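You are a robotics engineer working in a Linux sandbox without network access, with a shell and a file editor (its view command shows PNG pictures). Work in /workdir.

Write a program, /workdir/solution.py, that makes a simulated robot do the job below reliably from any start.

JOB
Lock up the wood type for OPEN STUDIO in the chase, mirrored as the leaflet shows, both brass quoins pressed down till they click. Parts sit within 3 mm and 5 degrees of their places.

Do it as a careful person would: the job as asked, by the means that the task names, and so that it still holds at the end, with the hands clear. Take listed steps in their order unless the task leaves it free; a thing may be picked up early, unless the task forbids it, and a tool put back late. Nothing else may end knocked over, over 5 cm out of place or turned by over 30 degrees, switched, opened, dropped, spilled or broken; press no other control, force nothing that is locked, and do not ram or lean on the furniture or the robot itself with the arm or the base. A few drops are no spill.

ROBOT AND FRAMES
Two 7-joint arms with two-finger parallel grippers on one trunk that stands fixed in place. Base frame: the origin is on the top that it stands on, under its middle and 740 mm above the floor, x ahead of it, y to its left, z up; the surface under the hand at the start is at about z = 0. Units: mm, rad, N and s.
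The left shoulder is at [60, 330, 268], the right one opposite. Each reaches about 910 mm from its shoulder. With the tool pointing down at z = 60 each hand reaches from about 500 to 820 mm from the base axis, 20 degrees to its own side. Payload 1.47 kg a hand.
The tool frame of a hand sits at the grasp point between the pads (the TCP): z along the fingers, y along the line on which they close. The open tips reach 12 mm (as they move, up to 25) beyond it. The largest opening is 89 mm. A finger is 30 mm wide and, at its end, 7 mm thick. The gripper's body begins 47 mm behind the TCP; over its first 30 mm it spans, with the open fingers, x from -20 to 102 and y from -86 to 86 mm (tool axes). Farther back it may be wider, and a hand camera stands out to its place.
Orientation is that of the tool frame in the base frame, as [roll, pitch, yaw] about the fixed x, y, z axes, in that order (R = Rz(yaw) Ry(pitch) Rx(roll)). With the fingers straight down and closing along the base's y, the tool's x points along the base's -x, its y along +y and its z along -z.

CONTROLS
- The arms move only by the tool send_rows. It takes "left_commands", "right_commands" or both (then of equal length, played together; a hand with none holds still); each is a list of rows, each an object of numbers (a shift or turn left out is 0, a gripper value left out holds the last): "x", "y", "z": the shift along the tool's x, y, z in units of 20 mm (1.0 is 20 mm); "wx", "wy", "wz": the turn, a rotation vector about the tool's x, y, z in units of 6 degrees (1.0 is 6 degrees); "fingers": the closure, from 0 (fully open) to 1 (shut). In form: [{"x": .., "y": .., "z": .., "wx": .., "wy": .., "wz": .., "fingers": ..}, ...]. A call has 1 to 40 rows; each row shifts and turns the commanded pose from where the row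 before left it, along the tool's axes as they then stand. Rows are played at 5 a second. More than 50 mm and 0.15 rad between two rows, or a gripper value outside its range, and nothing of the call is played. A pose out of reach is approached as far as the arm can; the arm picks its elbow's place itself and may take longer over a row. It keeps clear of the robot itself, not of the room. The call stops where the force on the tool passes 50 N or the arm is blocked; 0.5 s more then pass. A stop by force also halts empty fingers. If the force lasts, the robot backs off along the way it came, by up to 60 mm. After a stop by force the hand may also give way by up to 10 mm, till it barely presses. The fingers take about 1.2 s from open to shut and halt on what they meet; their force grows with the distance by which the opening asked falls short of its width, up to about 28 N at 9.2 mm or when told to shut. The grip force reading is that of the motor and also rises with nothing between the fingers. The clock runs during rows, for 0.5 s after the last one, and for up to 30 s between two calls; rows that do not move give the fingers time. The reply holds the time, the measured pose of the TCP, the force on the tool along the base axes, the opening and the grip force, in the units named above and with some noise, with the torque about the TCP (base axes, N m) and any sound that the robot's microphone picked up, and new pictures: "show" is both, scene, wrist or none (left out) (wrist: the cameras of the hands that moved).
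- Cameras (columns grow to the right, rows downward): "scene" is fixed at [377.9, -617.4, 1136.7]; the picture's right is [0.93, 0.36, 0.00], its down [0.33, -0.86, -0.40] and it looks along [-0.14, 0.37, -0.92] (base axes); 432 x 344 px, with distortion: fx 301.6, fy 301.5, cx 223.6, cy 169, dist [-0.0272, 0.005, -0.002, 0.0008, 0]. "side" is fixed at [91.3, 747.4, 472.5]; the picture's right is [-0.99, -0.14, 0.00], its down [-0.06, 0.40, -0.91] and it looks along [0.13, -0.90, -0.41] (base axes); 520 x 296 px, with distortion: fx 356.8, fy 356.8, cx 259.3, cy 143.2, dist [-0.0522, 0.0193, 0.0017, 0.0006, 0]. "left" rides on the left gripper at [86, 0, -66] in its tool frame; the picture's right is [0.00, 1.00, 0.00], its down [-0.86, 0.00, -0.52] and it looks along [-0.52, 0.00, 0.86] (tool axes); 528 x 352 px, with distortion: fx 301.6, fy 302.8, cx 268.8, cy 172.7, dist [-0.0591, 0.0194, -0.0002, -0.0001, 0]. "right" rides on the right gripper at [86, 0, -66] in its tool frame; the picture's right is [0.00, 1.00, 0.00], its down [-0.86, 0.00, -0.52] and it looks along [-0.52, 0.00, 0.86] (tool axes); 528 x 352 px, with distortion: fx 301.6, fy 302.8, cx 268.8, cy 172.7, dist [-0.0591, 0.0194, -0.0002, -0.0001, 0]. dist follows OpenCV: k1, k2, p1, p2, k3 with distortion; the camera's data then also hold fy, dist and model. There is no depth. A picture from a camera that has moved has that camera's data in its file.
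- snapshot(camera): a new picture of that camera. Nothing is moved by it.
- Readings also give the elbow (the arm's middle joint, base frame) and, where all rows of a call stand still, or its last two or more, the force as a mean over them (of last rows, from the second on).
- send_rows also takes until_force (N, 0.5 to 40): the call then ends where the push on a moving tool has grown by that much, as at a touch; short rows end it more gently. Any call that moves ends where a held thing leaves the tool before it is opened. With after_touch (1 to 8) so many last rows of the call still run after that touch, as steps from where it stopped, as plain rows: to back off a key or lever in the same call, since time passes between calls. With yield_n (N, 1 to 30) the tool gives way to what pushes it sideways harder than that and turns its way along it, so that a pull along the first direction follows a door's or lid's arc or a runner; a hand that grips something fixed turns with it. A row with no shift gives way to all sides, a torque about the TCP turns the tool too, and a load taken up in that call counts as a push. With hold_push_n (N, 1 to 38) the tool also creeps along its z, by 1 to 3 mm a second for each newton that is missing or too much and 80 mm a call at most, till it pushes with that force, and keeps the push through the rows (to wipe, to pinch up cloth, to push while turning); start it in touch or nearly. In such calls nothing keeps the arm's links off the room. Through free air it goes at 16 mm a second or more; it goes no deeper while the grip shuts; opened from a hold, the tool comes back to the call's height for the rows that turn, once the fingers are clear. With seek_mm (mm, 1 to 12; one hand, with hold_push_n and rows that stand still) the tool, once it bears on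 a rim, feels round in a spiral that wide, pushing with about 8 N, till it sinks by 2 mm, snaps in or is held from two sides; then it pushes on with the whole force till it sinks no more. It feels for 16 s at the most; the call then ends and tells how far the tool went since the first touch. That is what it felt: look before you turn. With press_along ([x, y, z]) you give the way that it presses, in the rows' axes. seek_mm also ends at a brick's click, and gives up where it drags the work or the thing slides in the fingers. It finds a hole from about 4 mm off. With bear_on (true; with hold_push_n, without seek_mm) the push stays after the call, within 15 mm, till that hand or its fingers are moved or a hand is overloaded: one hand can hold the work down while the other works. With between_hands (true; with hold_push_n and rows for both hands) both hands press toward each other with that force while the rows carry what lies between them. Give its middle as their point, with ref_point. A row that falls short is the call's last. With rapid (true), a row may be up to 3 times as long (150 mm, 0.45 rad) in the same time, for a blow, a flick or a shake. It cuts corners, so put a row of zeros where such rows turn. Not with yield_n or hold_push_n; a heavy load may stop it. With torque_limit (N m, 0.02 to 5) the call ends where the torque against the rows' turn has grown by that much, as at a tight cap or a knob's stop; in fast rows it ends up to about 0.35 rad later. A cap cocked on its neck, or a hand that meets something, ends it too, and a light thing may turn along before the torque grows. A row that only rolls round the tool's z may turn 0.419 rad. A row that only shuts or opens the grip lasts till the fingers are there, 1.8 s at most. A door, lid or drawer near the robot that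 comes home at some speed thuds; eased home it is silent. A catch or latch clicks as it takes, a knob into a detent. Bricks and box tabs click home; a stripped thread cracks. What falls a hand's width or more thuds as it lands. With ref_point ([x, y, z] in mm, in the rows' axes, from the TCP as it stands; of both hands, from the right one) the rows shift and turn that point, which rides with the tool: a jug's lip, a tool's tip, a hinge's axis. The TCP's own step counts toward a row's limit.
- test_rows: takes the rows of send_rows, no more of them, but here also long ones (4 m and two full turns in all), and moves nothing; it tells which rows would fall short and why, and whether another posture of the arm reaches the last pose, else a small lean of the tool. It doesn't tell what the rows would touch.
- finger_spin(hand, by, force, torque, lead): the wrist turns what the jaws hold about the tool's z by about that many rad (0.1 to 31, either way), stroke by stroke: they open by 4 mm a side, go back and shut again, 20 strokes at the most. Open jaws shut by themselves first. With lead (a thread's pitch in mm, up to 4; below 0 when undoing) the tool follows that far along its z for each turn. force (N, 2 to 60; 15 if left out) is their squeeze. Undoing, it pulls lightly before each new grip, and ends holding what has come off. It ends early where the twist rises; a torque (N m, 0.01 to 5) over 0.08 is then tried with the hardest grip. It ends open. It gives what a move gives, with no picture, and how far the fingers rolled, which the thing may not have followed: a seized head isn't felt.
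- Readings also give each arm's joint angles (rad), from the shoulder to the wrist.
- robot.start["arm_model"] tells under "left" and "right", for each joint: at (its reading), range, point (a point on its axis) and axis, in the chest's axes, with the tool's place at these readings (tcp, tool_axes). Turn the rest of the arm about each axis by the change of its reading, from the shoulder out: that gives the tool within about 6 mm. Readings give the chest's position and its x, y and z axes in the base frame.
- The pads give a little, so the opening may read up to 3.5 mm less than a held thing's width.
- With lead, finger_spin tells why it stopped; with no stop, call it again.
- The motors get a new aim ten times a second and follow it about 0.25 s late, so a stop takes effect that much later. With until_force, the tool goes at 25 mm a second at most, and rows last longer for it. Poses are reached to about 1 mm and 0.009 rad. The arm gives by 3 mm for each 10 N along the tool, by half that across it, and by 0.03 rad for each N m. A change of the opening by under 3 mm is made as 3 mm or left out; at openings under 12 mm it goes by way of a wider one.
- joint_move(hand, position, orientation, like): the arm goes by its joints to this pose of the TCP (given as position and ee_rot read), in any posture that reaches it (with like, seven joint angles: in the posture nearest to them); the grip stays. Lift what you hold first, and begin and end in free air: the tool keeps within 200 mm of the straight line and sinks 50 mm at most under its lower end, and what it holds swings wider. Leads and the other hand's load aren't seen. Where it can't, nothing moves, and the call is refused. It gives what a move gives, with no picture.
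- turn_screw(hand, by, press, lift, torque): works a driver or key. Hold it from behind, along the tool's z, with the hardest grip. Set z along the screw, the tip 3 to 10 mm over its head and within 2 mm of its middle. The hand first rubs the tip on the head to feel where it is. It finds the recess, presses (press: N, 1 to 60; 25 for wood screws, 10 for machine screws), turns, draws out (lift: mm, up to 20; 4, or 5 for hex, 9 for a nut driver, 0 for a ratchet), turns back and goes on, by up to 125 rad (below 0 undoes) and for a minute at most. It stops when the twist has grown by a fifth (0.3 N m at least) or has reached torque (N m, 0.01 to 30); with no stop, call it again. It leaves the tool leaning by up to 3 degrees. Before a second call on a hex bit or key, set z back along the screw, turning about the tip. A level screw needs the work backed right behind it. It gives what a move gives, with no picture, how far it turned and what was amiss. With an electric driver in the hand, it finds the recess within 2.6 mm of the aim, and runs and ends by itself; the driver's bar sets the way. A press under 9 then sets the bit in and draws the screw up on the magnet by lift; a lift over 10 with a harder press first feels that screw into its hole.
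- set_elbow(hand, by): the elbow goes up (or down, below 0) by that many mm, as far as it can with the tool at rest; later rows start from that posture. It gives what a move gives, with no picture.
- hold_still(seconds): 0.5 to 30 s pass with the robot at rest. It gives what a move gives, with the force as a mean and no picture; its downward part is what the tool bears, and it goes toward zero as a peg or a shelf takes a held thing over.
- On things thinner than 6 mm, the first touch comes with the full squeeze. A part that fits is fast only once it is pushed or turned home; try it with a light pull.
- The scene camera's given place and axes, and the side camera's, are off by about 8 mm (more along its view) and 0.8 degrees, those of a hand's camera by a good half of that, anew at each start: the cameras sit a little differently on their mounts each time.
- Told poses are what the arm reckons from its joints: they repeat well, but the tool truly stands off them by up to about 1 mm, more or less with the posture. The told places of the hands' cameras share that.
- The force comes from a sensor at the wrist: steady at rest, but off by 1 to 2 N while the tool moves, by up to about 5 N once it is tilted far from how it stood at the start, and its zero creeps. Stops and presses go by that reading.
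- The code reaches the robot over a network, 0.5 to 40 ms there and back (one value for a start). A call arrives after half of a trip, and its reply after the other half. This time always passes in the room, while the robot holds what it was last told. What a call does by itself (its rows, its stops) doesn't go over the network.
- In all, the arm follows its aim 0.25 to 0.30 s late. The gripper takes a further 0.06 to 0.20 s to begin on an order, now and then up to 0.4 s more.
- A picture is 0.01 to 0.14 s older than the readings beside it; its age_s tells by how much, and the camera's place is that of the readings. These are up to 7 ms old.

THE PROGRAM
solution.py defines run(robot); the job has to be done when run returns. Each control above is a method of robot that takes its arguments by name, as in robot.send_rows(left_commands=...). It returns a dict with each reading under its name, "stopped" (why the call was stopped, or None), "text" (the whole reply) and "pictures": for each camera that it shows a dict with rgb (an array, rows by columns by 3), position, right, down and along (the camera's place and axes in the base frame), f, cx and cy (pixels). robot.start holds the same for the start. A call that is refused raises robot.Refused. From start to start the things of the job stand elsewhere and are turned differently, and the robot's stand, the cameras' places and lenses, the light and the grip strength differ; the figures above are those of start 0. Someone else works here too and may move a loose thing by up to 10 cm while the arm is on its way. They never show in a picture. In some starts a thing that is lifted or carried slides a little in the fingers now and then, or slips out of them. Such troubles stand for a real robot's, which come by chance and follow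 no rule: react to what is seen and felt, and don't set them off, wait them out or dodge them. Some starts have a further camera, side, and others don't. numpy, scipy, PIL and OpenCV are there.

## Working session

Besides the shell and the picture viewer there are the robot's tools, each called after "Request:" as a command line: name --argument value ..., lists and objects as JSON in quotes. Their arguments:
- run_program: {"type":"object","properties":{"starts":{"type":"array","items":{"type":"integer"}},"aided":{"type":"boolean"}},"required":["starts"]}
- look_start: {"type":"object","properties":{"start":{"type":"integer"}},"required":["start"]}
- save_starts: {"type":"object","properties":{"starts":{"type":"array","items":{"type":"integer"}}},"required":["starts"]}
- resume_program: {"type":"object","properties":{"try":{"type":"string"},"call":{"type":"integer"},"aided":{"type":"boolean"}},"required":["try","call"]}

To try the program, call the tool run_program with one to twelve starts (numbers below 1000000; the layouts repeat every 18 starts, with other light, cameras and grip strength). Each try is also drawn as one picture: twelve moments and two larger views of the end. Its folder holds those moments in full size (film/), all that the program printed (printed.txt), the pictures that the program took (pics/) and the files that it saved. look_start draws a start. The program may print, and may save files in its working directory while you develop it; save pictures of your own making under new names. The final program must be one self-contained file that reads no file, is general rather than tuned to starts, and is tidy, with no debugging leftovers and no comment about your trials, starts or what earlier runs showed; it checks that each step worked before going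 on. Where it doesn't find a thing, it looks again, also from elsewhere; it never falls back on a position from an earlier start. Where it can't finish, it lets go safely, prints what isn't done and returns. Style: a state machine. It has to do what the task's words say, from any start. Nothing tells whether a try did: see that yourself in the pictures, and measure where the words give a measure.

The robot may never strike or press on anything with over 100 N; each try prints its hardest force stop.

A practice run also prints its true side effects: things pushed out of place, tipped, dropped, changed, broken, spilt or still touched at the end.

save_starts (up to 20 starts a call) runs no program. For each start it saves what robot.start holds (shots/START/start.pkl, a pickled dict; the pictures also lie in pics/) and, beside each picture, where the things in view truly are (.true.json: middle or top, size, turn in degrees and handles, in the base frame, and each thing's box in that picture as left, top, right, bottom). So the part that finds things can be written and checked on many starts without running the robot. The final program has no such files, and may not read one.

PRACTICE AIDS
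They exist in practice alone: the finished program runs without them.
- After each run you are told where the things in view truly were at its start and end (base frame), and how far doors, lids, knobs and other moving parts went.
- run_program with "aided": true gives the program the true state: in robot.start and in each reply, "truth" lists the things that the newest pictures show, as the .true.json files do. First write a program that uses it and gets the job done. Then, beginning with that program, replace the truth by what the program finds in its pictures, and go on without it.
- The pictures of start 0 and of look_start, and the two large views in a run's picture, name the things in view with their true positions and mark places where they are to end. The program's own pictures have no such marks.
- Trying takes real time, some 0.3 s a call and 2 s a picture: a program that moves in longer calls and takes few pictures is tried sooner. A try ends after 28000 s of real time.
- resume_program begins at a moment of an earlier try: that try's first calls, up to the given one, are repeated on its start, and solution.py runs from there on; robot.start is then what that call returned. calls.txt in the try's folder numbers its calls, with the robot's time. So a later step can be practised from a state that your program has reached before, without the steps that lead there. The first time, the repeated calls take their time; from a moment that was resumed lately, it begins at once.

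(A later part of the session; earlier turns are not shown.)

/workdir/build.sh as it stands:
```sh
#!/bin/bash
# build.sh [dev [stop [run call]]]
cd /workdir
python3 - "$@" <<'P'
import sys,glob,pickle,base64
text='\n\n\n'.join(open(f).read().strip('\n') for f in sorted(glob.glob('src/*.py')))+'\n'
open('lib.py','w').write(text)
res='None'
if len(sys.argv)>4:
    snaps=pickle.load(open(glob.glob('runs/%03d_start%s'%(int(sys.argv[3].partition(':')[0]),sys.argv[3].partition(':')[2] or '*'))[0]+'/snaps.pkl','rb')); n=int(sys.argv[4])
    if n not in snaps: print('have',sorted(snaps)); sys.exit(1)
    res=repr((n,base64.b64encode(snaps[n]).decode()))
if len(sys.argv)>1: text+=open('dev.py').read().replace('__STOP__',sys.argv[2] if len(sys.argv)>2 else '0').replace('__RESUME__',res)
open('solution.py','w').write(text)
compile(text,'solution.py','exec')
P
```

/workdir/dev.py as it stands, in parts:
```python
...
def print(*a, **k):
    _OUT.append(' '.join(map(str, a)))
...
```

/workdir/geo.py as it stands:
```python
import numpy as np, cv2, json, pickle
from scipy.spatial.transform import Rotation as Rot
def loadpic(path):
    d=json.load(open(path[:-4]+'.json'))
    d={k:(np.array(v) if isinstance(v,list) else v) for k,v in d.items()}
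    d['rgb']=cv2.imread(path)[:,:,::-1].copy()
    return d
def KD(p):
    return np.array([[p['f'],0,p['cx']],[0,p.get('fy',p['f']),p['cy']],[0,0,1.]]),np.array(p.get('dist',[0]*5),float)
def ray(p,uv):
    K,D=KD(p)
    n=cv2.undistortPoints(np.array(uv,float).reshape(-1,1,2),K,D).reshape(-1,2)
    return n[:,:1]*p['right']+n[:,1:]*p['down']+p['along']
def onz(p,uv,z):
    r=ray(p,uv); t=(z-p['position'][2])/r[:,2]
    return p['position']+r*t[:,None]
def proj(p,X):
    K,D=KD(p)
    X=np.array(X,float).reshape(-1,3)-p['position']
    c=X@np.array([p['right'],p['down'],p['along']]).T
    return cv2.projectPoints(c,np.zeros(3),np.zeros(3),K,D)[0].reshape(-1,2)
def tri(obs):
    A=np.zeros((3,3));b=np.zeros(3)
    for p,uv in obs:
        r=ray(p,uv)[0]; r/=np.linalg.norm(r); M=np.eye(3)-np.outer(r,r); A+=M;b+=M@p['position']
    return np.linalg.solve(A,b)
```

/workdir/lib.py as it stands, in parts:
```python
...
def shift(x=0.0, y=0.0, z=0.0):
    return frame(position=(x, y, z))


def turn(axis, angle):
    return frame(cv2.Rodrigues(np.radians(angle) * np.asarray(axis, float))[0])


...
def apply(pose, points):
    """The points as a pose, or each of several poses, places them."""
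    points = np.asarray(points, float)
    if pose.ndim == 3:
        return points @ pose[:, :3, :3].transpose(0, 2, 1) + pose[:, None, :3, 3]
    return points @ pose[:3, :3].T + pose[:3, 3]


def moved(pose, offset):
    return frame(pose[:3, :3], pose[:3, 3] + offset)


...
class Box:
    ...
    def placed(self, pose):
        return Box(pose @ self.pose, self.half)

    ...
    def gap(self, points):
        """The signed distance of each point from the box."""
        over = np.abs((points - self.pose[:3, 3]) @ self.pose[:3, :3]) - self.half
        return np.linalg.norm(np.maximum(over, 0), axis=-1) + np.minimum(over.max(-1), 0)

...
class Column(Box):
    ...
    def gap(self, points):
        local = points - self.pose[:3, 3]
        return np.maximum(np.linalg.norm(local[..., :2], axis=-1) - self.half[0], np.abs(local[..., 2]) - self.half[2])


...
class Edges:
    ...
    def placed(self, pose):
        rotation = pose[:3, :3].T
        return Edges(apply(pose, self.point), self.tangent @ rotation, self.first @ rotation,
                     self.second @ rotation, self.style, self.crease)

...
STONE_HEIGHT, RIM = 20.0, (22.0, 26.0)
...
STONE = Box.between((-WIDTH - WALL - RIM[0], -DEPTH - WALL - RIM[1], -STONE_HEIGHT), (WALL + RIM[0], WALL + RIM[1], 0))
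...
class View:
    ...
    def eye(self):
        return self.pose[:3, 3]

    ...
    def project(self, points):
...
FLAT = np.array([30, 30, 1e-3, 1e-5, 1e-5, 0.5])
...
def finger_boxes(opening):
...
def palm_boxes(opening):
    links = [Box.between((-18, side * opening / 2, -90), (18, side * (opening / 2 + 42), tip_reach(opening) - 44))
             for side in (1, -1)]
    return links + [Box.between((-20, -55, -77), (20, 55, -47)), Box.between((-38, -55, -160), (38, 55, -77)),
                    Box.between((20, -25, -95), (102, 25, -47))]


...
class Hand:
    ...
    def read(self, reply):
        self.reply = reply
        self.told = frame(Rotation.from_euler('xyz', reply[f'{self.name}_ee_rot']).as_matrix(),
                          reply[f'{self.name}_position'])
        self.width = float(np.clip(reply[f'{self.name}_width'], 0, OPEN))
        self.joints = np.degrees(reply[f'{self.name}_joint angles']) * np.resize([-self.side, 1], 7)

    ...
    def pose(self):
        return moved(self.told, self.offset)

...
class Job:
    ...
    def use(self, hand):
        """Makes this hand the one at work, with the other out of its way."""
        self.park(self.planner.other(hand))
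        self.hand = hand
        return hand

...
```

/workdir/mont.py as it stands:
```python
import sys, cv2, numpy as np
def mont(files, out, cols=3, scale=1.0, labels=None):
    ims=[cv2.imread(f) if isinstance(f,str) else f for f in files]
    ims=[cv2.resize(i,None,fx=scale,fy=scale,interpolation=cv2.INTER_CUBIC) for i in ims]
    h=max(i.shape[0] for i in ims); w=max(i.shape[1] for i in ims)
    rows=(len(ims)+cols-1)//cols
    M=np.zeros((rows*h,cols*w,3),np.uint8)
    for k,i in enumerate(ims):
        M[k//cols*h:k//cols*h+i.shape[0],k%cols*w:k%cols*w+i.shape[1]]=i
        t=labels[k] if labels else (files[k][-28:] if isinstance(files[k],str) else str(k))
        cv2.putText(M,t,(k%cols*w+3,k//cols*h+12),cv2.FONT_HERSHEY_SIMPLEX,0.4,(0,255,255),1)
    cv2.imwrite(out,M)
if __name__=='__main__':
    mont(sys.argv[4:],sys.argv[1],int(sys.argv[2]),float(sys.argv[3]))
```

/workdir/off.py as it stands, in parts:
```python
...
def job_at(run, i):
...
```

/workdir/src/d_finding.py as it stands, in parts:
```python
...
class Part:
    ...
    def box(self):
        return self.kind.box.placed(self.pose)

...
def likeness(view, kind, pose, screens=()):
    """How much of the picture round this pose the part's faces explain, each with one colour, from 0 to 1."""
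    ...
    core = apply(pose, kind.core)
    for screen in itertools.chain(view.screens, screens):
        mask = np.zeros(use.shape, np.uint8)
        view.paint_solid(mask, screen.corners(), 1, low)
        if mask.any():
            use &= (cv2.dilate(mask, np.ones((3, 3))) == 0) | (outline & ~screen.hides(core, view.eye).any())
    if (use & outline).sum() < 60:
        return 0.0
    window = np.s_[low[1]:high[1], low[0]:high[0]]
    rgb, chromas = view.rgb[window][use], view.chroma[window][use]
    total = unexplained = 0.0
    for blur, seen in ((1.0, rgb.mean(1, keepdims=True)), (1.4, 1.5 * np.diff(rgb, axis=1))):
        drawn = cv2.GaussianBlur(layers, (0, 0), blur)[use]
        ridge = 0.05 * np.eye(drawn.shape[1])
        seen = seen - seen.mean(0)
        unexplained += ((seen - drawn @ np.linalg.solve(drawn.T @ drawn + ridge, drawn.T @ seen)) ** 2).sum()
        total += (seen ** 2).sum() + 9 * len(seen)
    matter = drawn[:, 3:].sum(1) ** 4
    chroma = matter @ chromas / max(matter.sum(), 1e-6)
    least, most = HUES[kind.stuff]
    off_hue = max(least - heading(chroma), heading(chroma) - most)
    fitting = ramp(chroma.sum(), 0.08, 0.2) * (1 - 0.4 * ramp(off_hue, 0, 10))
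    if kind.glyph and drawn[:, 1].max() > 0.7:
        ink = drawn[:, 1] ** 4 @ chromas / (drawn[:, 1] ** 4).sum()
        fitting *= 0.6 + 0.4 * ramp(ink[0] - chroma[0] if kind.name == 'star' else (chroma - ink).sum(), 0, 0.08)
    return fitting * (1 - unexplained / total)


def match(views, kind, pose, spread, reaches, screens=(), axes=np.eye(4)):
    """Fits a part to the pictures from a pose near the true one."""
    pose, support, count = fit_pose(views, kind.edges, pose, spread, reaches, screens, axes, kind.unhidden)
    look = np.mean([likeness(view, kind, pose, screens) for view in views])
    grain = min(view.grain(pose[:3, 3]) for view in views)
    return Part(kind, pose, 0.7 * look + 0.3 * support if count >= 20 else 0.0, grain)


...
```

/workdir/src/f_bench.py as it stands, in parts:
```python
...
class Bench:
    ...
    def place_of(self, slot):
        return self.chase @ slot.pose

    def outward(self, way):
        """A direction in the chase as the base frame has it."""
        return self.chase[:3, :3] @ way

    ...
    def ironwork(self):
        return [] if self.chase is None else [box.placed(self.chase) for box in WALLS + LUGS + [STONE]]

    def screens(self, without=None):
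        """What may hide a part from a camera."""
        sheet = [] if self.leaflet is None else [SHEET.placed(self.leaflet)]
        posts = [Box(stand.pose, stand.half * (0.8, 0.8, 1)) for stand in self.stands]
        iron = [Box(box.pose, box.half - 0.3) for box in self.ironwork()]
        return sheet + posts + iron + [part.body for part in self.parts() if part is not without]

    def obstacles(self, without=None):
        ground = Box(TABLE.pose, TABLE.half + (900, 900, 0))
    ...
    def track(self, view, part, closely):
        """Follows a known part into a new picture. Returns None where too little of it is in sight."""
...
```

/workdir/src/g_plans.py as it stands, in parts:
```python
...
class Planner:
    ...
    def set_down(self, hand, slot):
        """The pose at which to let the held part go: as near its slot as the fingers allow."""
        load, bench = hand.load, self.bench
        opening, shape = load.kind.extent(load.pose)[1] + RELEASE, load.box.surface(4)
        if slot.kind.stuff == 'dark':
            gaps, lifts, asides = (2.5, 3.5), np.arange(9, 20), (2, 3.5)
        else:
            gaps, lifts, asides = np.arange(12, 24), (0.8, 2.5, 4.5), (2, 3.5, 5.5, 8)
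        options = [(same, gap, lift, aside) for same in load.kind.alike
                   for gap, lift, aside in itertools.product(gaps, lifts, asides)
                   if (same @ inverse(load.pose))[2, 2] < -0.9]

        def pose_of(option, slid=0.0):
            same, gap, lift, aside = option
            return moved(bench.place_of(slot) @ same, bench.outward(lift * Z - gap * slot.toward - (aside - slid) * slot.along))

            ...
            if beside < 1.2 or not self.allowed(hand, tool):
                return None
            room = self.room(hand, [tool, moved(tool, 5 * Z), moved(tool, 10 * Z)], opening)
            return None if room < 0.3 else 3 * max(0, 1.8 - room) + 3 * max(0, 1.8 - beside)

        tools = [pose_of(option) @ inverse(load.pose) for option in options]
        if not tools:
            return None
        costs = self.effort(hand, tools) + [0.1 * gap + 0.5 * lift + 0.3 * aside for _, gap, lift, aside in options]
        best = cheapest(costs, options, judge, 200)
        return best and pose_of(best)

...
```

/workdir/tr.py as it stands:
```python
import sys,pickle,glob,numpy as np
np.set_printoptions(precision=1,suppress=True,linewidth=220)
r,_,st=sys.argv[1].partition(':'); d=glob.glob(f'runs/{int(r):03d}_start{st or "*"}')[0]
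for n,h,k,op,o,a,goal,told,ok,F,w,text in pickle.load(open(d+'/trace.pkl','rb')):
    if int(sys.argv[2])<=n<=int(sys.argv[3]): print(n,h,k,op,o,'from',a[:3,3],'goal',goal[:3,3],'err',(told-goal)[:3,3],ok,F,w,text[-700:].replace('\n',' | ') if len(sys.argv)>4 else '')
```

View /workdir/v/show.png

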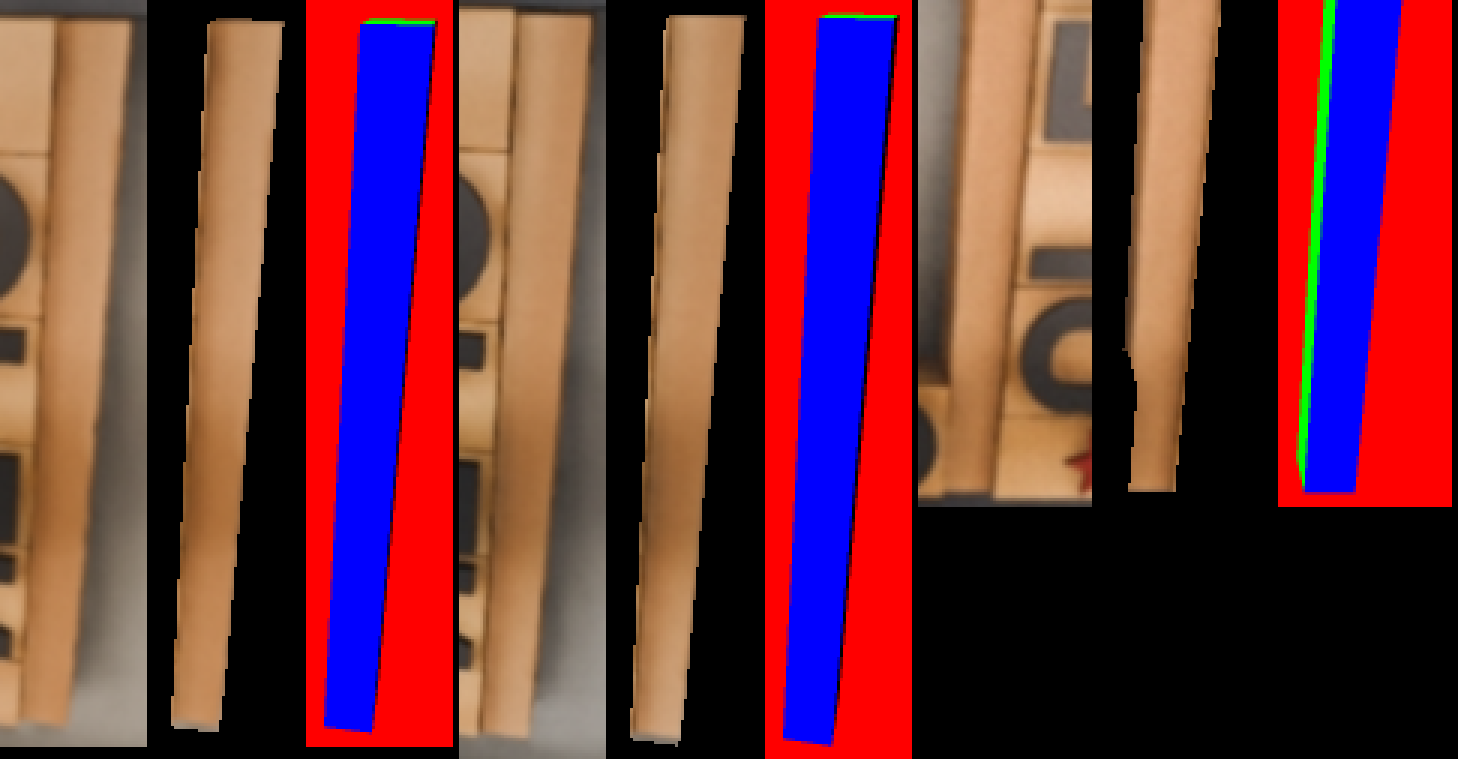

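```bash
cd /workdir && python3 - <<'E'
p='src/d_finding.py'; s=open(p).read()
a=s.index("    window = np.s_[low[1]:high[1], low[0]:high[0]]\n    rgb, chromas")
b=s.index("    matter = drawn[:, 3:].sum(1) ** 4")
s=s[:a]+'''    window = np.s_[low[1]:high[1], low[0]:high[0]]
    rgb, chromas = view.rgb[window][use], view.chroma[window][use]
    lengthwise = np.argwhere(use)[:, ::-1] @ np.diff(view.project(apply(pose, [-Y, Y])), axis=0)[0]
    shading = np.vander((lengthwise - lengthwise.mean()) / (lengthwise.std() + 1e-6), 3 if kind.size[1] > 100 else 1)
    # A plain part among neighbours has little ground round it to stand out from: grey makes up for that.
    lacking = 0 if kind.glyph else max(0, int(0.3 * use.sum()) - (use & ~outline).sum())
    total = unexplained = 0.0
    for blur, seen, weight in (1.0, rgb.mean(1, keepdims=True), 0), (1.4, 1.5 * np.diff(rgb, axis=1), lacking):
        drawn = cv2.GaussianBlur(layers, (0, 0), blur)[use]
        basis = (drawn[:, :, None] * shading[:, None]).reshape(len(drawn), -1)
        total += (seen.mean(0) ** 2).sum() * weight / (1 + weight / len(seen))
        seen = seen - shading @ np.linalg.lstsq(shading, seen, rcond=None)[0]
        colours = np.linalg.solve(basis.T @ basis + 0.05 * np.eye(basis.shape[1]), basis.T @ seen)
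        unexplained += ((seen - basis @ colours) ** 2).sum()
        total += (seen ** 2).sum() + 9 * len(seen)
'''+s[b:]
open(p,'w').write(s)
p='src/f_bench.py'; s=open(p).read()
s=s.replace("""        iron = [Box(box.pose, box.half - 0.3) for box in self.ironwork()]
""","""        iron = [Box(box.pose, box.half - 0.3) for box in self.ironwork()]
        if without is not None and self.on_stone(without.middle):
            iron.pop()
""")
s=s.replace("""    def screens(self, without=None):""","""    def on_stone(self, point):
        return STONE.placed(self.chase).gap(point * (1, 1, 0) + STONE_HEIGHT / 2 * Z) < 0

    def screens(self, without=None):""")
open(p,'w').write(s)
E
./build.sh dev 0; cat > t16.py <<'E'
from off import *
for run,n,what in (('14:3','n232','slot'),('14:3','n256','slot'),('14:3','n310','slot'),('14:3','n405','slot'),('14:0','n250','slot'),('14:1','n227','slot'),('14:3','n407','long bar'),('14:3','n411','long bar')):
    j,e,v=job_at(run,n); b=j.bench
    v.screens=[x.placed(e['tool']) for x in finger_boxes(e['width'])+palm_boxes(e['width'])[:2]]
    p=b.slots[6].part if what=='slot' else next(q for q in b.loose if q.kind.name==what)
    sc=b.screens(without=p)
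    f=match([v],p.kind,p.pose,FLAT,(4,3,2,1.5,1),sc)
    flat=[match([v],p.kind,moved(f.pose@turn(Y,90),-3*Z+b.outward(-Y*k)),FLAT,(4,3,2,1.5,1),sc).score for k in (0,3,6)]
    print(run,n,p.kind.name,'%.2f'%f.score,'lk %.2f'%likeness(v,p.kind,f.pose,sc),'shifted',[round(float(likeness(v,p.kind,f.pose@shift(d),sc)),2) for d in (-12,-6,-3,3,6,12)],'flat',np.round(flat,2).tolist(), (f.middle-b.place_of(b.slots[6])[:3,3])@b.chase[:3,:3], [round(float(b.track(v,s.part,False).score),2) for s in b.slots if s.part and b.track(v,s.part,False)])
E
OMP_NUM_THREADS=1 python3 t16.py
```

```text
14:3 n232 reglet 0.83 lk 0.84 shifted [0.1, 0.02, 0.69, 0.6, 0.34, 0.0] flat [0.89, 0.37, 0.36] [-0.8  0.4  0. ] [0.75, 0.84, 0.81, 0.85, 0.82, 0.83, 0.83]
14:3 n256 reglet 0.81 lk 0.91 shifted [0.49, 0.39, 0.82, 0.92, 0.51, 0.0] flat [0.85, 0.85, 0.84] [-0.5  0.1  0. ] [0.8, 0.84, 0.78, 0.85, 0.82, 0.84]
14:3 n310 reglet 0.81 lk 0.93 shifted [0.44, 0.38, 0.81, 0.88, 0.53, 0.0] flat [0.82, 0.8, 0.54] [-0.2  0.  -0. ] [0.88, 0.87, 0.87, 0.85, 0.81, 0.71, 0.85, 0.86, 0.86, 0.84]
14:3 n405 reglet 0.00 lk 0.97 shifted [0.0, 0.7, 0.98, 0.98, 0.51, 0.0] flat [0.0, 0.0, 0.0] [ 0.8 -0.1  0. ] [0.82, 0.85, 0.81, 0.85, 0.0, 0.85, 0.84, 0.81, 0.88]
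14:0 n250 reglet 0.84 lk 0.83 shifted [0.07, 0.16, 0.72, 0.34, 0.27, 0.0] flat [0.89, 0.89, 0.38] [-1.7  0.8 -0. ] [0.77, 0.84, 0.79, 0.83, 0.84, 0.85, 0.84]
14:1 n227 reglet 0.82 lk 0.85 shifted [0.24, 0.25, 0.78, 0.44, 0.29, 0.0] flat [0.86, 0.86, 0.43] [-1.6  0.9 -0. ] [0.69, 0.84, 0.8, 0.85, 0.8, 0.85, 0.82]
14:3 n407 long bar 0.78 lk 0.78 shifted [0.29, 0.19, 0.38, 0.24, 0.13, 0.14] flat [0.81, 0.81, 0.81] [325.7 181.2 -20. ] []
14:3 n411 long bar 0.79 lk 0.78 shifted [0.29, 0.18, 0.39, 0.23, 0.13, 0.09] flat [0.82, 0.81, 0.81] [325.6 181.5 -20. ] []
```

```bash
cd /workdir && python3 - <<'E'
p='src/g_plans.py'; s=open(p).read()
s=s.replace("gaps, lifts, asides = np.arange(12, 24), (0.8, 2.5, 4.5), (2, 3.5, 5.5, 8)","gaps, lifts, asides = np.arange(12, 24), (0.8, 2.5, 4.5), (4, 2.5, 6, 8) if slot.kind.glyph else (6, 8)")
s=s.replace("0.3 * aside for _, gap, lift, aside in options]","0.3 * abs(aside - asides[0]) for _, gap, lift, aside in options]")
open(p,'w').write(s)
E
./build.sh dev 0 14:3 405; ls -la solution.py
```

```text
-rw-r--r-- 1 agent agent 195546 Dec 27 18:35 solution.py
```

Request:
resume_program --try "014_start3" --call 405

```text
start 3: the program ran to its end; ended at 1061 s after 194 calls; force stops 0; side effects: none; picture: runs/015_start3/film.png
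truly, at the start (base frame, mm): star block middle [206.0, 47.0, 12.0], turned 128.0 degrees; letter o block middle [151.0, -446.0, 12.0], turned 104.0 degrees; letter p block middle [109.0, 75.0, 12.0], turned 125.0 degrees; letter e block middle [435.0, -449.0, 12.0], turned -76.0 degrees; letter n block middle [542.0, -51.0, 12.0], turned -29.0 degrees; star block middle [502.0, -382.0, 12.0], turned -64.0 degrees; letter s block middle [248.0, -602.0, 12.0], turned 138.0 degrees; letter t block middle [113.0, -17.0, 12.0], turned 71.0 degrees; letter u block middle [319.0, -379.0, 12.0], turned -167.0 degrees; letter d block middle [202.0, -181.0, 12.0], turned 30.0 degrees; letter i block middle [229.0, -340.0, 12.0], turned 4.0 degrees; letter o block middle [246.0, 266.0, 12.0], turned -37.0 degrees; thin reglet middle [315.0, 67.0, 6.0], turned 72.0 degrees; long spacing bar middle [571.0, -515.0, 9.0], turned -43.0 degrees; short spacing bar middle [558.0, 203.0, 9.0], turned -153.0 degrees; short quoin middle [390.0, -662.0, 8.0], turned 112.0 degrees
truly, at the end (base frame, mm): star block middle [419.0, -120.0, 32.0], turned 90.0 degrees; letter o block middle [419.0, -230.0, 32.0], turned -90.0 degrees; letter p block middle [419.0, -201.0, 32.0], turned -90.0 degrees; letter e block middle [419.0, -175.0, 32.0], turned -90.0 degrees; letter n block middle [419.0, -147.0, 32.0], turned -90.0 degrees; star block middle [419.0, -256.0, 32.0], turned -90.0 degrees; letter s block middle [357.0, -252.0, 32.0], turned -90.0 degrees; letter t block middle [357.0, -225.0, 32.0], turned -90.0 degrees; letter u block middle [357.0, -197.0, 32.0], turned -90.0 degrees; letter d block middle [357.0, -167.0, 32.0], turned -90.0 degrees; letter i block middle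 [357.0, -146.0, 32.0], turned 90.0 degrees; letter o block middle [357.0, -124.0, 32.0], turned -90.0 degrees; thin reglet middle [388.0, -188.0, 29.0], turned -90.0 degrees; long spacing bar middle [323.0, -187.0, 29.0], turned 90.0 degrees; short spacing bar middle [388.0, -100.0, 29.0], turned -180.0 degrees; short quoin middle [390.0, -662.0, 8.0], turned 112.0 degrees
quoin 0 0 8.683433448475867 2.2604791603531567 clock: 898.5
left_position: [210.8, 700.6, 200.0]
left_ee_rot: [3.141, 0.0, 1.177]
left_contact_force: [-0.2, 0.3
press 10.781556221685406 {'stopped': "stopped in row 25 (right hand): the force on the tool changed by as much as was asked; the commanded pose now lies on the 
press 11.581563336564912 {'stopped': "stopped in row 24 (right hand): the force on the tool changed by as much as was asked; the commanded pose now lies on the 
press 11.381566391302798 {'stopped': "stopped in row 23 (right hand): the force on the tool changed by as much as was asked; the commanded pose now lies on the 
press 11.381566311855167 {'stopped': "stopped in row 24 (right hand): the force on the tool changed by as much as was asked; the commanded pose now lies on the 
press 11.58156551313256 {'stopped': "stopped in row 24 (right hand): the force on the tool changed by as much as was asked; the commanded pose now lies on the r
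press 11.28156841027311 {'stopped': "stopped in row 24 (right hand): the force on the tool changed by as much as was asked; the commanded pose now lies on the r
press 11.581569549073137 {'stopped': "stopped in row 25 (right hand): the force on the tool changed by as much as was asked; the commanded pose now lies on the 
press 11.481569758013194 {'stopped': "stopped in row 24 (right hand): the force on the tool changed by as much as was asked; the commanded pose now lies on the 
press 11.281561364312651 {'stopped': "stopped in row 24 (right hand): the force on the tool changed by as much as was asked; the commanded pose now lies on the 
press 11.181556732868984 {'stopped': "stopped in row 24 (right hand): the force on the tool changed by as much as was asked; the commanded pose now lies on the 
press 11.381552918193677 {'stopped': "stopped in row 24 (right hand): the force on the tool changed by as much as was asked; the commanded pose now lies on the 
press 11.381555812499599 {'stopped': "stopped in row 23 (right hand): the force on the tool changed by as much as was asked; the commanded pose now lies on the 
not done: the long quoin has not clicked
END calls 599 pics 26 clock 1061 wall 221 cpu 25 troubles 0
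```

```bash
cd /workdir && cut -c1-240 runs/015_start3/out.txt | head -100; grep -m1 '^press' runs/015_start3/out.txt
```

```text
#405 t=0 APPROACH long bar [right]
  long bar at [ 570.3 -512.5    9. ] up [-0.  0.  1.] score 0.77 right w18.00000000000001 o34.000000000000014 lean 0 rest False q [-20.  20.  -0. 107.   0.  54.  23.] -> PICK
#407 t=725 PICK long bar [right]
#411 t=732 SET_IN long bar [right]
  in hand long bar moved [ 0.9 -0.2  2.4] turned [-0.   0.2  0.1] score 0.65 w 18.1
#416 t=741 PUSH_HOME long bar [right]
    #422 send_rows right t=752.9 at [319.7, -147.7, 50.2] F [0.4, 1.3, 0.3] w 88.8 stopped in row 14 (right hand): TOUCH  
  forme I(0.1,0.1,0.0|0.80) O(-0.3,0.2,0.4|0.87) long bar(1.0,-3.3,0.2|0.76) off [1.  0.5 0. ]
#424 t=757 PUSH_HOME long bar [right]
    #427 joint_move right t=764.7 at [207.5, -700.4, 201.2] F [0.1, -0.4, -0.4] w 88.3   [ -65.  -12.   -3.  134.   -1.   58. -120.]
    #432 send_rows left t=777.5 at [355.3, -188.6, 51.5] F [-1.4, 0.5, -0.4] w 88.8 stopped in row 13 (left hand): TOUCH  
  forme I(0.2,-0.0,0.4|0.83) O(-0.2,0.2,0.2|0.84) long bar(1.6,0.5,0.2|0.74) off [-0.  -0.1  0. ]
#434 t=781 APPROACH short bar [left]
  short bar at [558. 203.   9.] up [0. 0. 1.] score 0.84 left w18.0 o34.0 lean 0 rest False q [ 119.  -22. -130.  114.  -21.   53.  153.] -> PICK
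#436 t=785 PICK short bar [left]
#440 t=792 SET_IN short bar [left]
  in hand short bar moved [-0.6 -0.3  1.4] turned [ 0.  -0.4 -0. ] score 0.77 w 18.1
#445 t=800 PUSH_HOME short bar [left]
    #451 send_rows left t=807.9 at [385.2, -132.2, 52.0] F [0.1, 1.7, -0.3] w 88.8 stopped in row 12 (left hand): TOUCH  
  forme O(-0.0,0.5,0.6|0.82) long bar(0.5,0.9,0.2|0.78) short bar(1.2,-2.7,0.1|0.77) off [ 0.9 -0.1  0. ]
#453 t=811 PUSH_HOME short bar [left]
    #458 send_rows left t=821.6 at [373.3, -92.3, 44.6] F [-1.4, 0.5, -0.7] w 88.8 stopped in row 13 (left hand): TOUCH  
  forme O(-0.6,0.2,0.6|0.80) long bar(0.5,0.9,0.2|0.78) short bar(1.0,0.7,0.1|0.79) off [0.2 0.5 0. ]
#460 t=825 APPROACH long quoin [left]
  long quoin at [108.8 185.9   8. ] up [-1.  0. -0.] score 0.86 left w56.0 o72.0 lean 22 rest True q [-26. -52. -47. 163. -28.  83.  30.] -> PICK
#462 t=828 PICK long quoin [left]
#466 t=836 SET_ASIDE long quoin [left]
    #467 set_elbow left t=837.8 at [111.4, 177.9, 87.0] F [-0.1, 0.3, -1.7] w 55.9   [ 52. -32.  22. 168.  12.  65. -10.]
  in hand long quoin moved [-0.2 -0.3  1.2] turned [ 0.1  0.3 -0.1] score 0.88 w 55.9
    #471 send_rows left t=844.3 at [294.7, 82.3, 29.5] F [0.0, 0.5, -0.4] w 55.9 stopped in row 13 (left hand): TOUCH  
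#473 t=847 APPROACH long quoin [left]
    #476 joint_move left t=853.5 at [210.9, 700.5, 199.7] F [0.0, 0.5, -0.7] w 88.8   [-67. -11.  -1. 134.  -0.  57.  -0.]
  long quoin at [289.6  88.8   8. ] up [-1.  0.  0.] score 0.86 right w56.0 o72.0 lean 30 rest True q [-48. -47. 109. 107.  18.  69. -76.] -> PICK
#478 t=858 PICK long quoin [right]
#482 t=866 SET_ASIDE long quoin [right]
    #483 set_elbow right t=867.9 at [278.5, 99.6, 86.6] F [1.1, -0.9, -0.5] w 55.9   [-83. -28. 154. 109. -15.  63. -49.]
  in hand long quoin moved [-2.6 -0.2  2.6] turned [-0.   0.2 -0. ] score 0.70 w 55.9
#489 t=879 APPROACH long quoin [right]
  long quoin at [321.9  90.6  11. ] up [-0. -0.  1.] score 0.88 right w16.000000000000004 o32.0 lean 0 rest False q [-71. -17. 126. 119.  17.  52. -34.] -> PICK
#491 t=883 PICK long quoin [right]
#495 t=890 INSERT long quoin [right]
  in hand long quoin moved [-4.7 -0.4  3.8] turned [ 0.  -2.9  0.1] score 0.84 w 15.9
    #499 send_rows right t=898.5 at [305.9, -183.8, 71.6] F [-0.3, -0.7, -0.5] w 15.9 stopped in row 20 (right hand): TOUCH  
quoin 0 0 8.683433448475867 2.2604791603531567 clock: 898.5
left_position: [210.8, 700.6, 200.0]
left_ee_rot: [3.141, 0.0, 1.177]
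left_contact_force: [-0.2, 0.3, -0.7]
left_moment: [-0.05, -0.06, 0.0]
left_width: 88.8
left_grasp_force: 0.0
left_joint angles: [-1.171, -0.199, -0.012, 2.337, -0.003, 1.002, -0.005]
left_elbow: [56.9, 323.9, 566.1]
right_position: [305.9, -183.8, 71.6]
right_ee_rot: [-3.138, -0.052, 1.577]
right_contact_force: [-0.3, -0.7, -0.5]
right_moment: [0.13, 0.03, -0.03]
right_width: 15.9
right_grasp_force: 27.8
right_joint angles: [-1.73, 0.567, 2.087, 2.861, -0.716, 0.7, -0.565]
right_elbow: [84.0, -471.0, 529.1]
right joints allow a turn about the tool's z of: [4.014, -2.793]
chest position: [0.0, -0.1, 267.8]
chest axes: [[1.0, 0.0, 0.0], [0.0, 1.0, 0.0], [0.0, 0.0, 1.0]]
stopped in row 20 (right hand): the force on the tool changed by as much as was asked; the commanded pose now lies on the row's line, as far along as the tool got
#501 t=901 PRESS long quoin [right]
    #504 send_rows right t=908.5 at [309.5, -187.4, 77.0] F [-0.7, -2.1, 3.0] w 0.0 stopped in row 25 (right hand): TOUCH  
press 10.781556221685406 {'stopped': "stopped in row 25 (right hand): the force on the tool changed by as much as was asked; the commanded pose now lies on the row's line, as far along as the tool got", 'text': "clock: 908.5\nleft_position:
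    #506 set_elbow right t=910.7 at [304.9, -186.9, 95.6] F [0.4, -0.6, -0.3] w 0.0   [-129.   25.  157.  164.  -16.   41.  -48.]
  forme long bar(0.5,0.9,0.2|0.78) short bar(1.0,0.7,0.1|0.79) long quoin(0.5,1.8,1.2|0.78) off [ 0.9 -0.2  0. ]
#508 t=912 PRESS long quoin [right]
    #513 send_rows right t=922.3 at [305.4, -186.2, 77.8] F [0.0, -0.7, 2.6] w 0.0 stopped in row 24 (right hand): TOUCH  
press 11.581563336564912 {'stopped': "stopped in row 24 (right hand): the force on the tool changed by as much as was asked; the commanded pose now lies on the row's line, as far along as the tool got", 'text': "clock: 922.3\nleft_position:
  forme long bar(0.5,0.9,0.2|0.78) short bar(1.0,0.6,0.4|0.80) long quoin(0.4,1.5,1.5|0.78) off [0.9 0.2 0. ]
#516 t=925 PRESS long quoin [right]
    #521 send_rows right t=934.9 at [305.8, -186.8, 77.6] F [-1.1, -1.4, 2.8] w 0.0 stopped in row 23 (right hand): TOUCH  
press 11.381566391302798 {'stopped': "stopped in row 23 (right hand): the force on the tool changed by as much as was asked; the commanded pose now lies on the row's line, as far along as the tool got", 'text': "clock: 934.9\nleft_position:
  forme long bar(0.5,0.9,0.2|0.78) short bar(1.0,0.6,0.4|0.80) long quoin(0.3,1.9,2.0|0.79) off [0.8 0.1 0. ]
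#524 t=938 PRESS long quoin [right]
    #529 send_rows right t=947.5 at [305.0, -186.6, 77.6] F [-1.0, -1.4, 3.0] w 0.0 stopped in row 24 (right hand): TOUCH  
press 11.381566311855167 {'stopped': "stopped in row 24 (right hand): the force on the tool changed by as much as was asked; the commanded pose now lies on the row's line, as far along as the tool got", 'text': "clock: 947.5\nleft_position:
  forme long bar(0.5,0.9,0.2|0.78) short bar(1.0,0.6,0.4|0.80) long quoin(0.6,1.8,1.5|0.78) off [0.9 0.1 0. ]
#532 t=950 PRESS long quoin [right]
    #537 send_rows right t=960.3 at [305.3, -186.2, 77.8] F [0.1, -1.1, 1.4] w 0.0 stopped in row 24 (right hand): TOUCH  
press 11.58156551313256 {'stopped': "stopped in row 24 (right hand): the force on the tool changed by as much as was asked; the commanded pose now lies on the row's line, as far along as the tool got", 'text': "clock: 960.3\nleft_position: 
  forme long bar(0.5,0.9,0.2|0.78) short bar(1.0,0.6,0.4|0.80) long quoin(0.3,1.4,1.6|0.78) off [ 0.6 -0.1  0. ]
#540 t=963 PRESS long quoin [right]
    #545 send_rows right t=973.0 at [306.0, -186.5, 77.5] F [-0.6, -1.5, 2.4] w 0.0 stopped in row 24 (right hand): TOUCH  
press 11.28156841027311 {'stopped': "stopped in row 24 (right hand): the force on the tool changed by as much as was asked; the commanded pose now lies on the row's line, as far along as the tool got", 'text': "clock: 973.0\nleft_position: 
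  forme long bar(0.5,0.9,0.2|0.78) short bar(1.0,0.6,0.4|0.80) long quoin(0.3,1.2,1.3|0.77) off [0.6 0.  0. ]
#548 t=976 PRESS long quoin [right]
    #553 send_rows right t=985.8 at [306.6, -186.2, 77.8] F [-0.8, -1.6, 2.8] w 0.0 stopped in row 25 (right hand): TOUCH  
press 11.581569549073137 {'stopped': "stopped in row 25 (right hand): the force on the tool changed by as much as was asked; the commanded pose now lies on the row's line, as far along as the tool got", 'text': "clock: 985.8\nleft_position:
  forme long bar(0.5,0.9,0.2|0.78) short bar(1.0,0.6,0.4|0.80) long quoin(0.2,2.0,2.4|0.79) off [ 0.7 -0.2  0. ]
#556 t=988 PRESS long quoin [right]
    #561 send_rows right t=998.2 at [305.3, -186.1, 77.7] F [-0.4, -1.8, 2.1] w 0.0 stopped in row 24 (right hand): TOUCH  
press 11.481569758013194 {'stopped': "stopped in row 24 (right hand): the force on the tool changed by as much as was asked; the commanded pose now lies on the row's line, as far along as the tool got", 'text': "clock: 998.2\nleft_position:
  forme long bar(0.5,0.9,0.2|0.78) short bar(0.9,0.4,0.3|0.82) long quoin(-0.1,1.3,1.8|0.79) off [0.4 0.3 0. ]
#564 t=1001 PRESS long quoin [right]
    #569 send_rows right t=1010.8 at [306.7, -186.9, 77.5] F [0.7, -0.8, 2.8] w 0.0 stopped in row 24 (right hand): TOUCH  
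press 11.281561364312651 {'stopped': "stopped in row 24 (right hand): the force on the tool changed by as much as was asked; the commanded pose now lies on the row's line, as far along as the tool got", 'text': "clock: 1010.8\nleft_position
press 10.781556221685406 {'stopped': "stopped in row 25 (right hand): the force on the tool changed by as much as was asked; the commanded pose now lies on the row's line, as far along as the tool got", 'text': "clock: 908.5\nleft_position: [210.8, 700.6, 200.0]\nleft_ee_rot: [3.141, 0.0, 1.177]\nleft_contact_force: [0.0, 0.1, -0.4]\nleft_moment: [-0.02, -0.03, 0.0]\nleft_width: 88.8\nleft_grasp_force: 0.0\nleft_joint angles: [-1.171, -0.199, -0.012, 2.337, -0.003, 1.002, -0.005]\nleft_elbow: [56.9, 323.9, 566.1]\nright_position: [309.5, -187.4, 77.0]\nright_ee_rot: [-3.14, -0.016, 1.566]\nright_contact_force: [-0.7, -2.1, 3.0]\nright_moment: [0.11, 0.08, 0.0]\nright_width: 0.0\nright_grasp_force: 20.2\nright_joint angles: [-1.719, 0.571, 2.107, 2.836, -0.719, 0.756, -0.534]\nright_elbow: [84.0, -470.9, 528.9]\nright joints allow a turn about the tool's z of: [4.014, -2.793]\nchest position: [0.0, -0.1, 267.8]\nchest axes: [[1.0, 0.0, 0.0], [0.0, 1.0, 0.0], [0.0, 0.0, 1.0]]\nstopped in row 25 (right hand): the force on the tool changed by as much as was asked; the commanded pose now lies on the row's line, as far along as the tool got", 'clock': 908.5, 'left_position': [210.8, 700.6, 200.0], 'left_ee_rot': [3.141, 0.0, 1.177], 'left_contact_force': [0.0, 0.1, -0.4], 'left_moment': [-0.02, -0.03, 0.0], 'left_width': 88.8, 'left_grasp_force': 0.0, 'left_joint angles': [-1.171, -0.199, -0.012, 2.337, -0.003, 1.002, -0.005], 'left_elbow': [56.9, 323.9, 566.1], 'right_position': [309.5, -187.4, 77.0], 'right_ee_rot': [-3.14, -0.016, 1.566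], 'right_contact_force': [-0.7, -2.1, 3.0], 'right_moment': [0.11, 0.08, 0.0], 'right_width': 0.0, 'right_grasp_force': 20.2, 'right_joint angles': [-1.719, 0.571, 2.107, 2.836, -0.719, 0.756, -0.534], 'right_elbow': [84.0, -470.9, 528.9], "right joints allow a turn about the tool's z of": [4.014, -2.793], 'chest position': [0.0, -0.1, 267.8], 'chest axes': [[1.0, 0.0, 0.0], [0.0, 1.0, 0.0], [0.0, 0.0, 1.0]], 'stopped in row 25 (right hand)': "the force on the tool changed by as much as was asked; the commanded pose now lies on the row's line, as far along as the tool got"}
```

View /workdir/runs/015_start3/film.png

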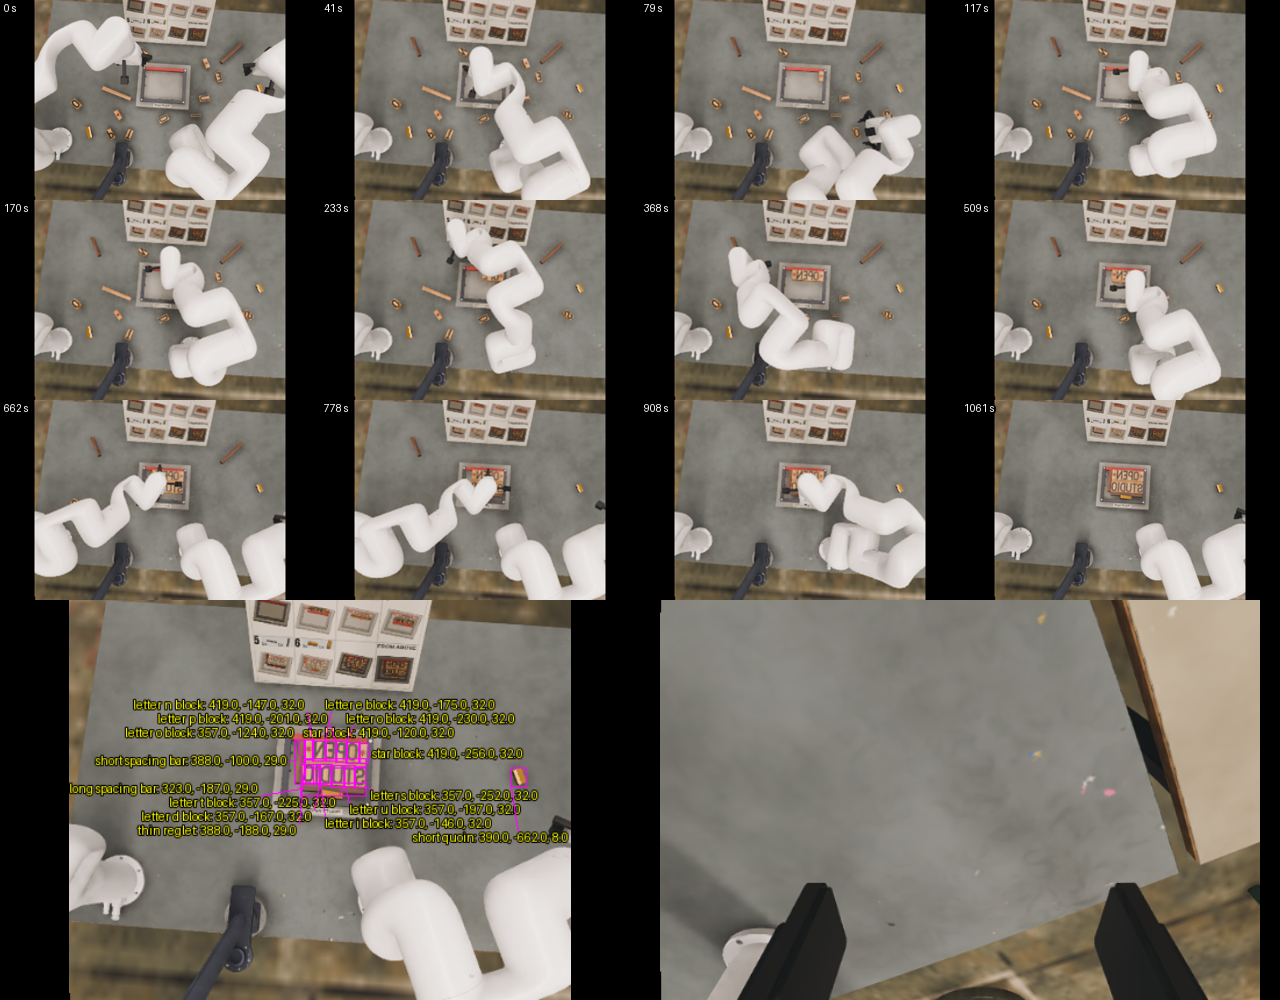

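```bash
cd /workdir && python3 show.py 15 && python3 show.py 15 n491 n497 n508 n516 plain; python3 tr.py 15 495 516
```

```text
26 27
0:#407 1:#413 2:#424 3:#434 4:#436 5:#442 6:#453 7:#460 8:#462 9:#469 10:#478 11:#485 12:#491 13:#497 14:#508 15:#516 16:#524 17:#532 18:#540 19:#548 20:#556 21:#564 22:#572 23:#580 24:#588 25:#596
495 right 6 None {} from [320.5  90.4  38.6] goal [320.7  90.3  97. ] err [-0.4  0.  -0.3] True [0.1, -0.8, -1.6] 15.9 
497 right 8 None {'show': 'wrist'} from [320.3  90.3  96.7] goal [ 304.4 -187.5   96.9] err [-0.4  0.   0.3] True [0.1, -0.7, -1.0] 15.9 
498 right 2 None {} from [ 304.  -187.5   97.2] goal [ 305.5 -184.5   83.9] err [ 0.3 -0.4  0.2] True [0.8, -0.3, -1.6] 15.9 
499 right 25 None {'until_force': 4} from [ 305.8 -184.9   84.1] goal [ 305.5 -184.5   65.2] err [0.4 0.7 6.4] False [-0.3, -0.7, -0.5] 15.9 
500 right 1 22.061858893288907 {} from [ 305.9 -183.8   71.6] goal [ 305.9 -183.8   71.6] err [ 0.   0.  -0.1] True [0.1, -0.7, -0.7] 22.4 
501 right 3 None {} from [ 305.9 -183.8   71.5] goal [ 305.9 -183.8   83.7] err [ 0.  -0.3  0.1] True [0.2, -0.6, -0.8] 22.4 
502 right 1 0 {} from [ 305.9 -184.1   83.8] goal [ 305.9 -183.9   83.8] err [-0.1 -0.2 -0.1] True [0.3, -0.6, -0.7] 0.0 
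503 right 1 None {} from [ 305.8 -184.1   83.7] goal [ 305.2 -187.5   82.2] err [-0.2  0.5  0.4] True [0.0, -0.4, -0.1] 0.0 
504 right 39 None {'until_force': 36} from [ 305.  -187.    82.6] goal [ 305.2 -187.5   52.2] err [ 4.3  0.1 24.8] False [-0.7, -2.1, 3.0] 0.0 
505 right 2 None {} from [ 309.5 -187.4   77. ] goal [ 305.2 -187.5   96.2] err [-0.8  0.3 -1. ] True [0.0, -0.4, -0.5] 0.0 
508 right 6 88.8 {'show': 'wrist'} from [ 304.9 -186.9   95.6] goal [ 305.2 -187.5  166.2] err [-0.1 -0.3 -0. ] True [-0.1, -0.5, -0.8] 88.3 
510 right 2 88.8 {} from [ 305.1 -187.8  166.2] goal [ 304.4 -186.8   91.2] err [-0.3 -0.4 -0.1] True [0.4, -0.3, -0.5] 88.3 
511 right 1 0 {} from [ 304.1 -187.2   91.1] goal [ 304.2 -187.1   91.1] err [-0.1 -0.3 -0.3] True [0.2, -0.5, -0.5] 0.0 
512 right 2 None {} from [ 304.1 -187.4   90.8] goal [ 304.4 -186.8   82.2] err [0.1 0.  0.1] True [0.1, -0.2, -0.2] 0.0 
513 right 39 None {'until_force': 36} from [ 304.5 -186.8   82.3] goal [ 304.4 -186.8   52.2] err [ 1.   0.6 25.6] False [0.0, -0.7, 2.6] 0.0 
514 right 2 None {} from [ 305.4 -186.2   77.8] goal [ 304.4 -186.8   96.2] err [-0.7 -0.4 -0.9] True [0.2, -0.6, -0.2] 0.0 
516 right 6 88.8 {'show': 'wrist'} from [ 303.7 -187.2   95.3] goal [ 304.4 -186.8  166.2] err [-0.8  0.  -0.5] True [0.1, -1.0, -0.5] 88.8 
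```

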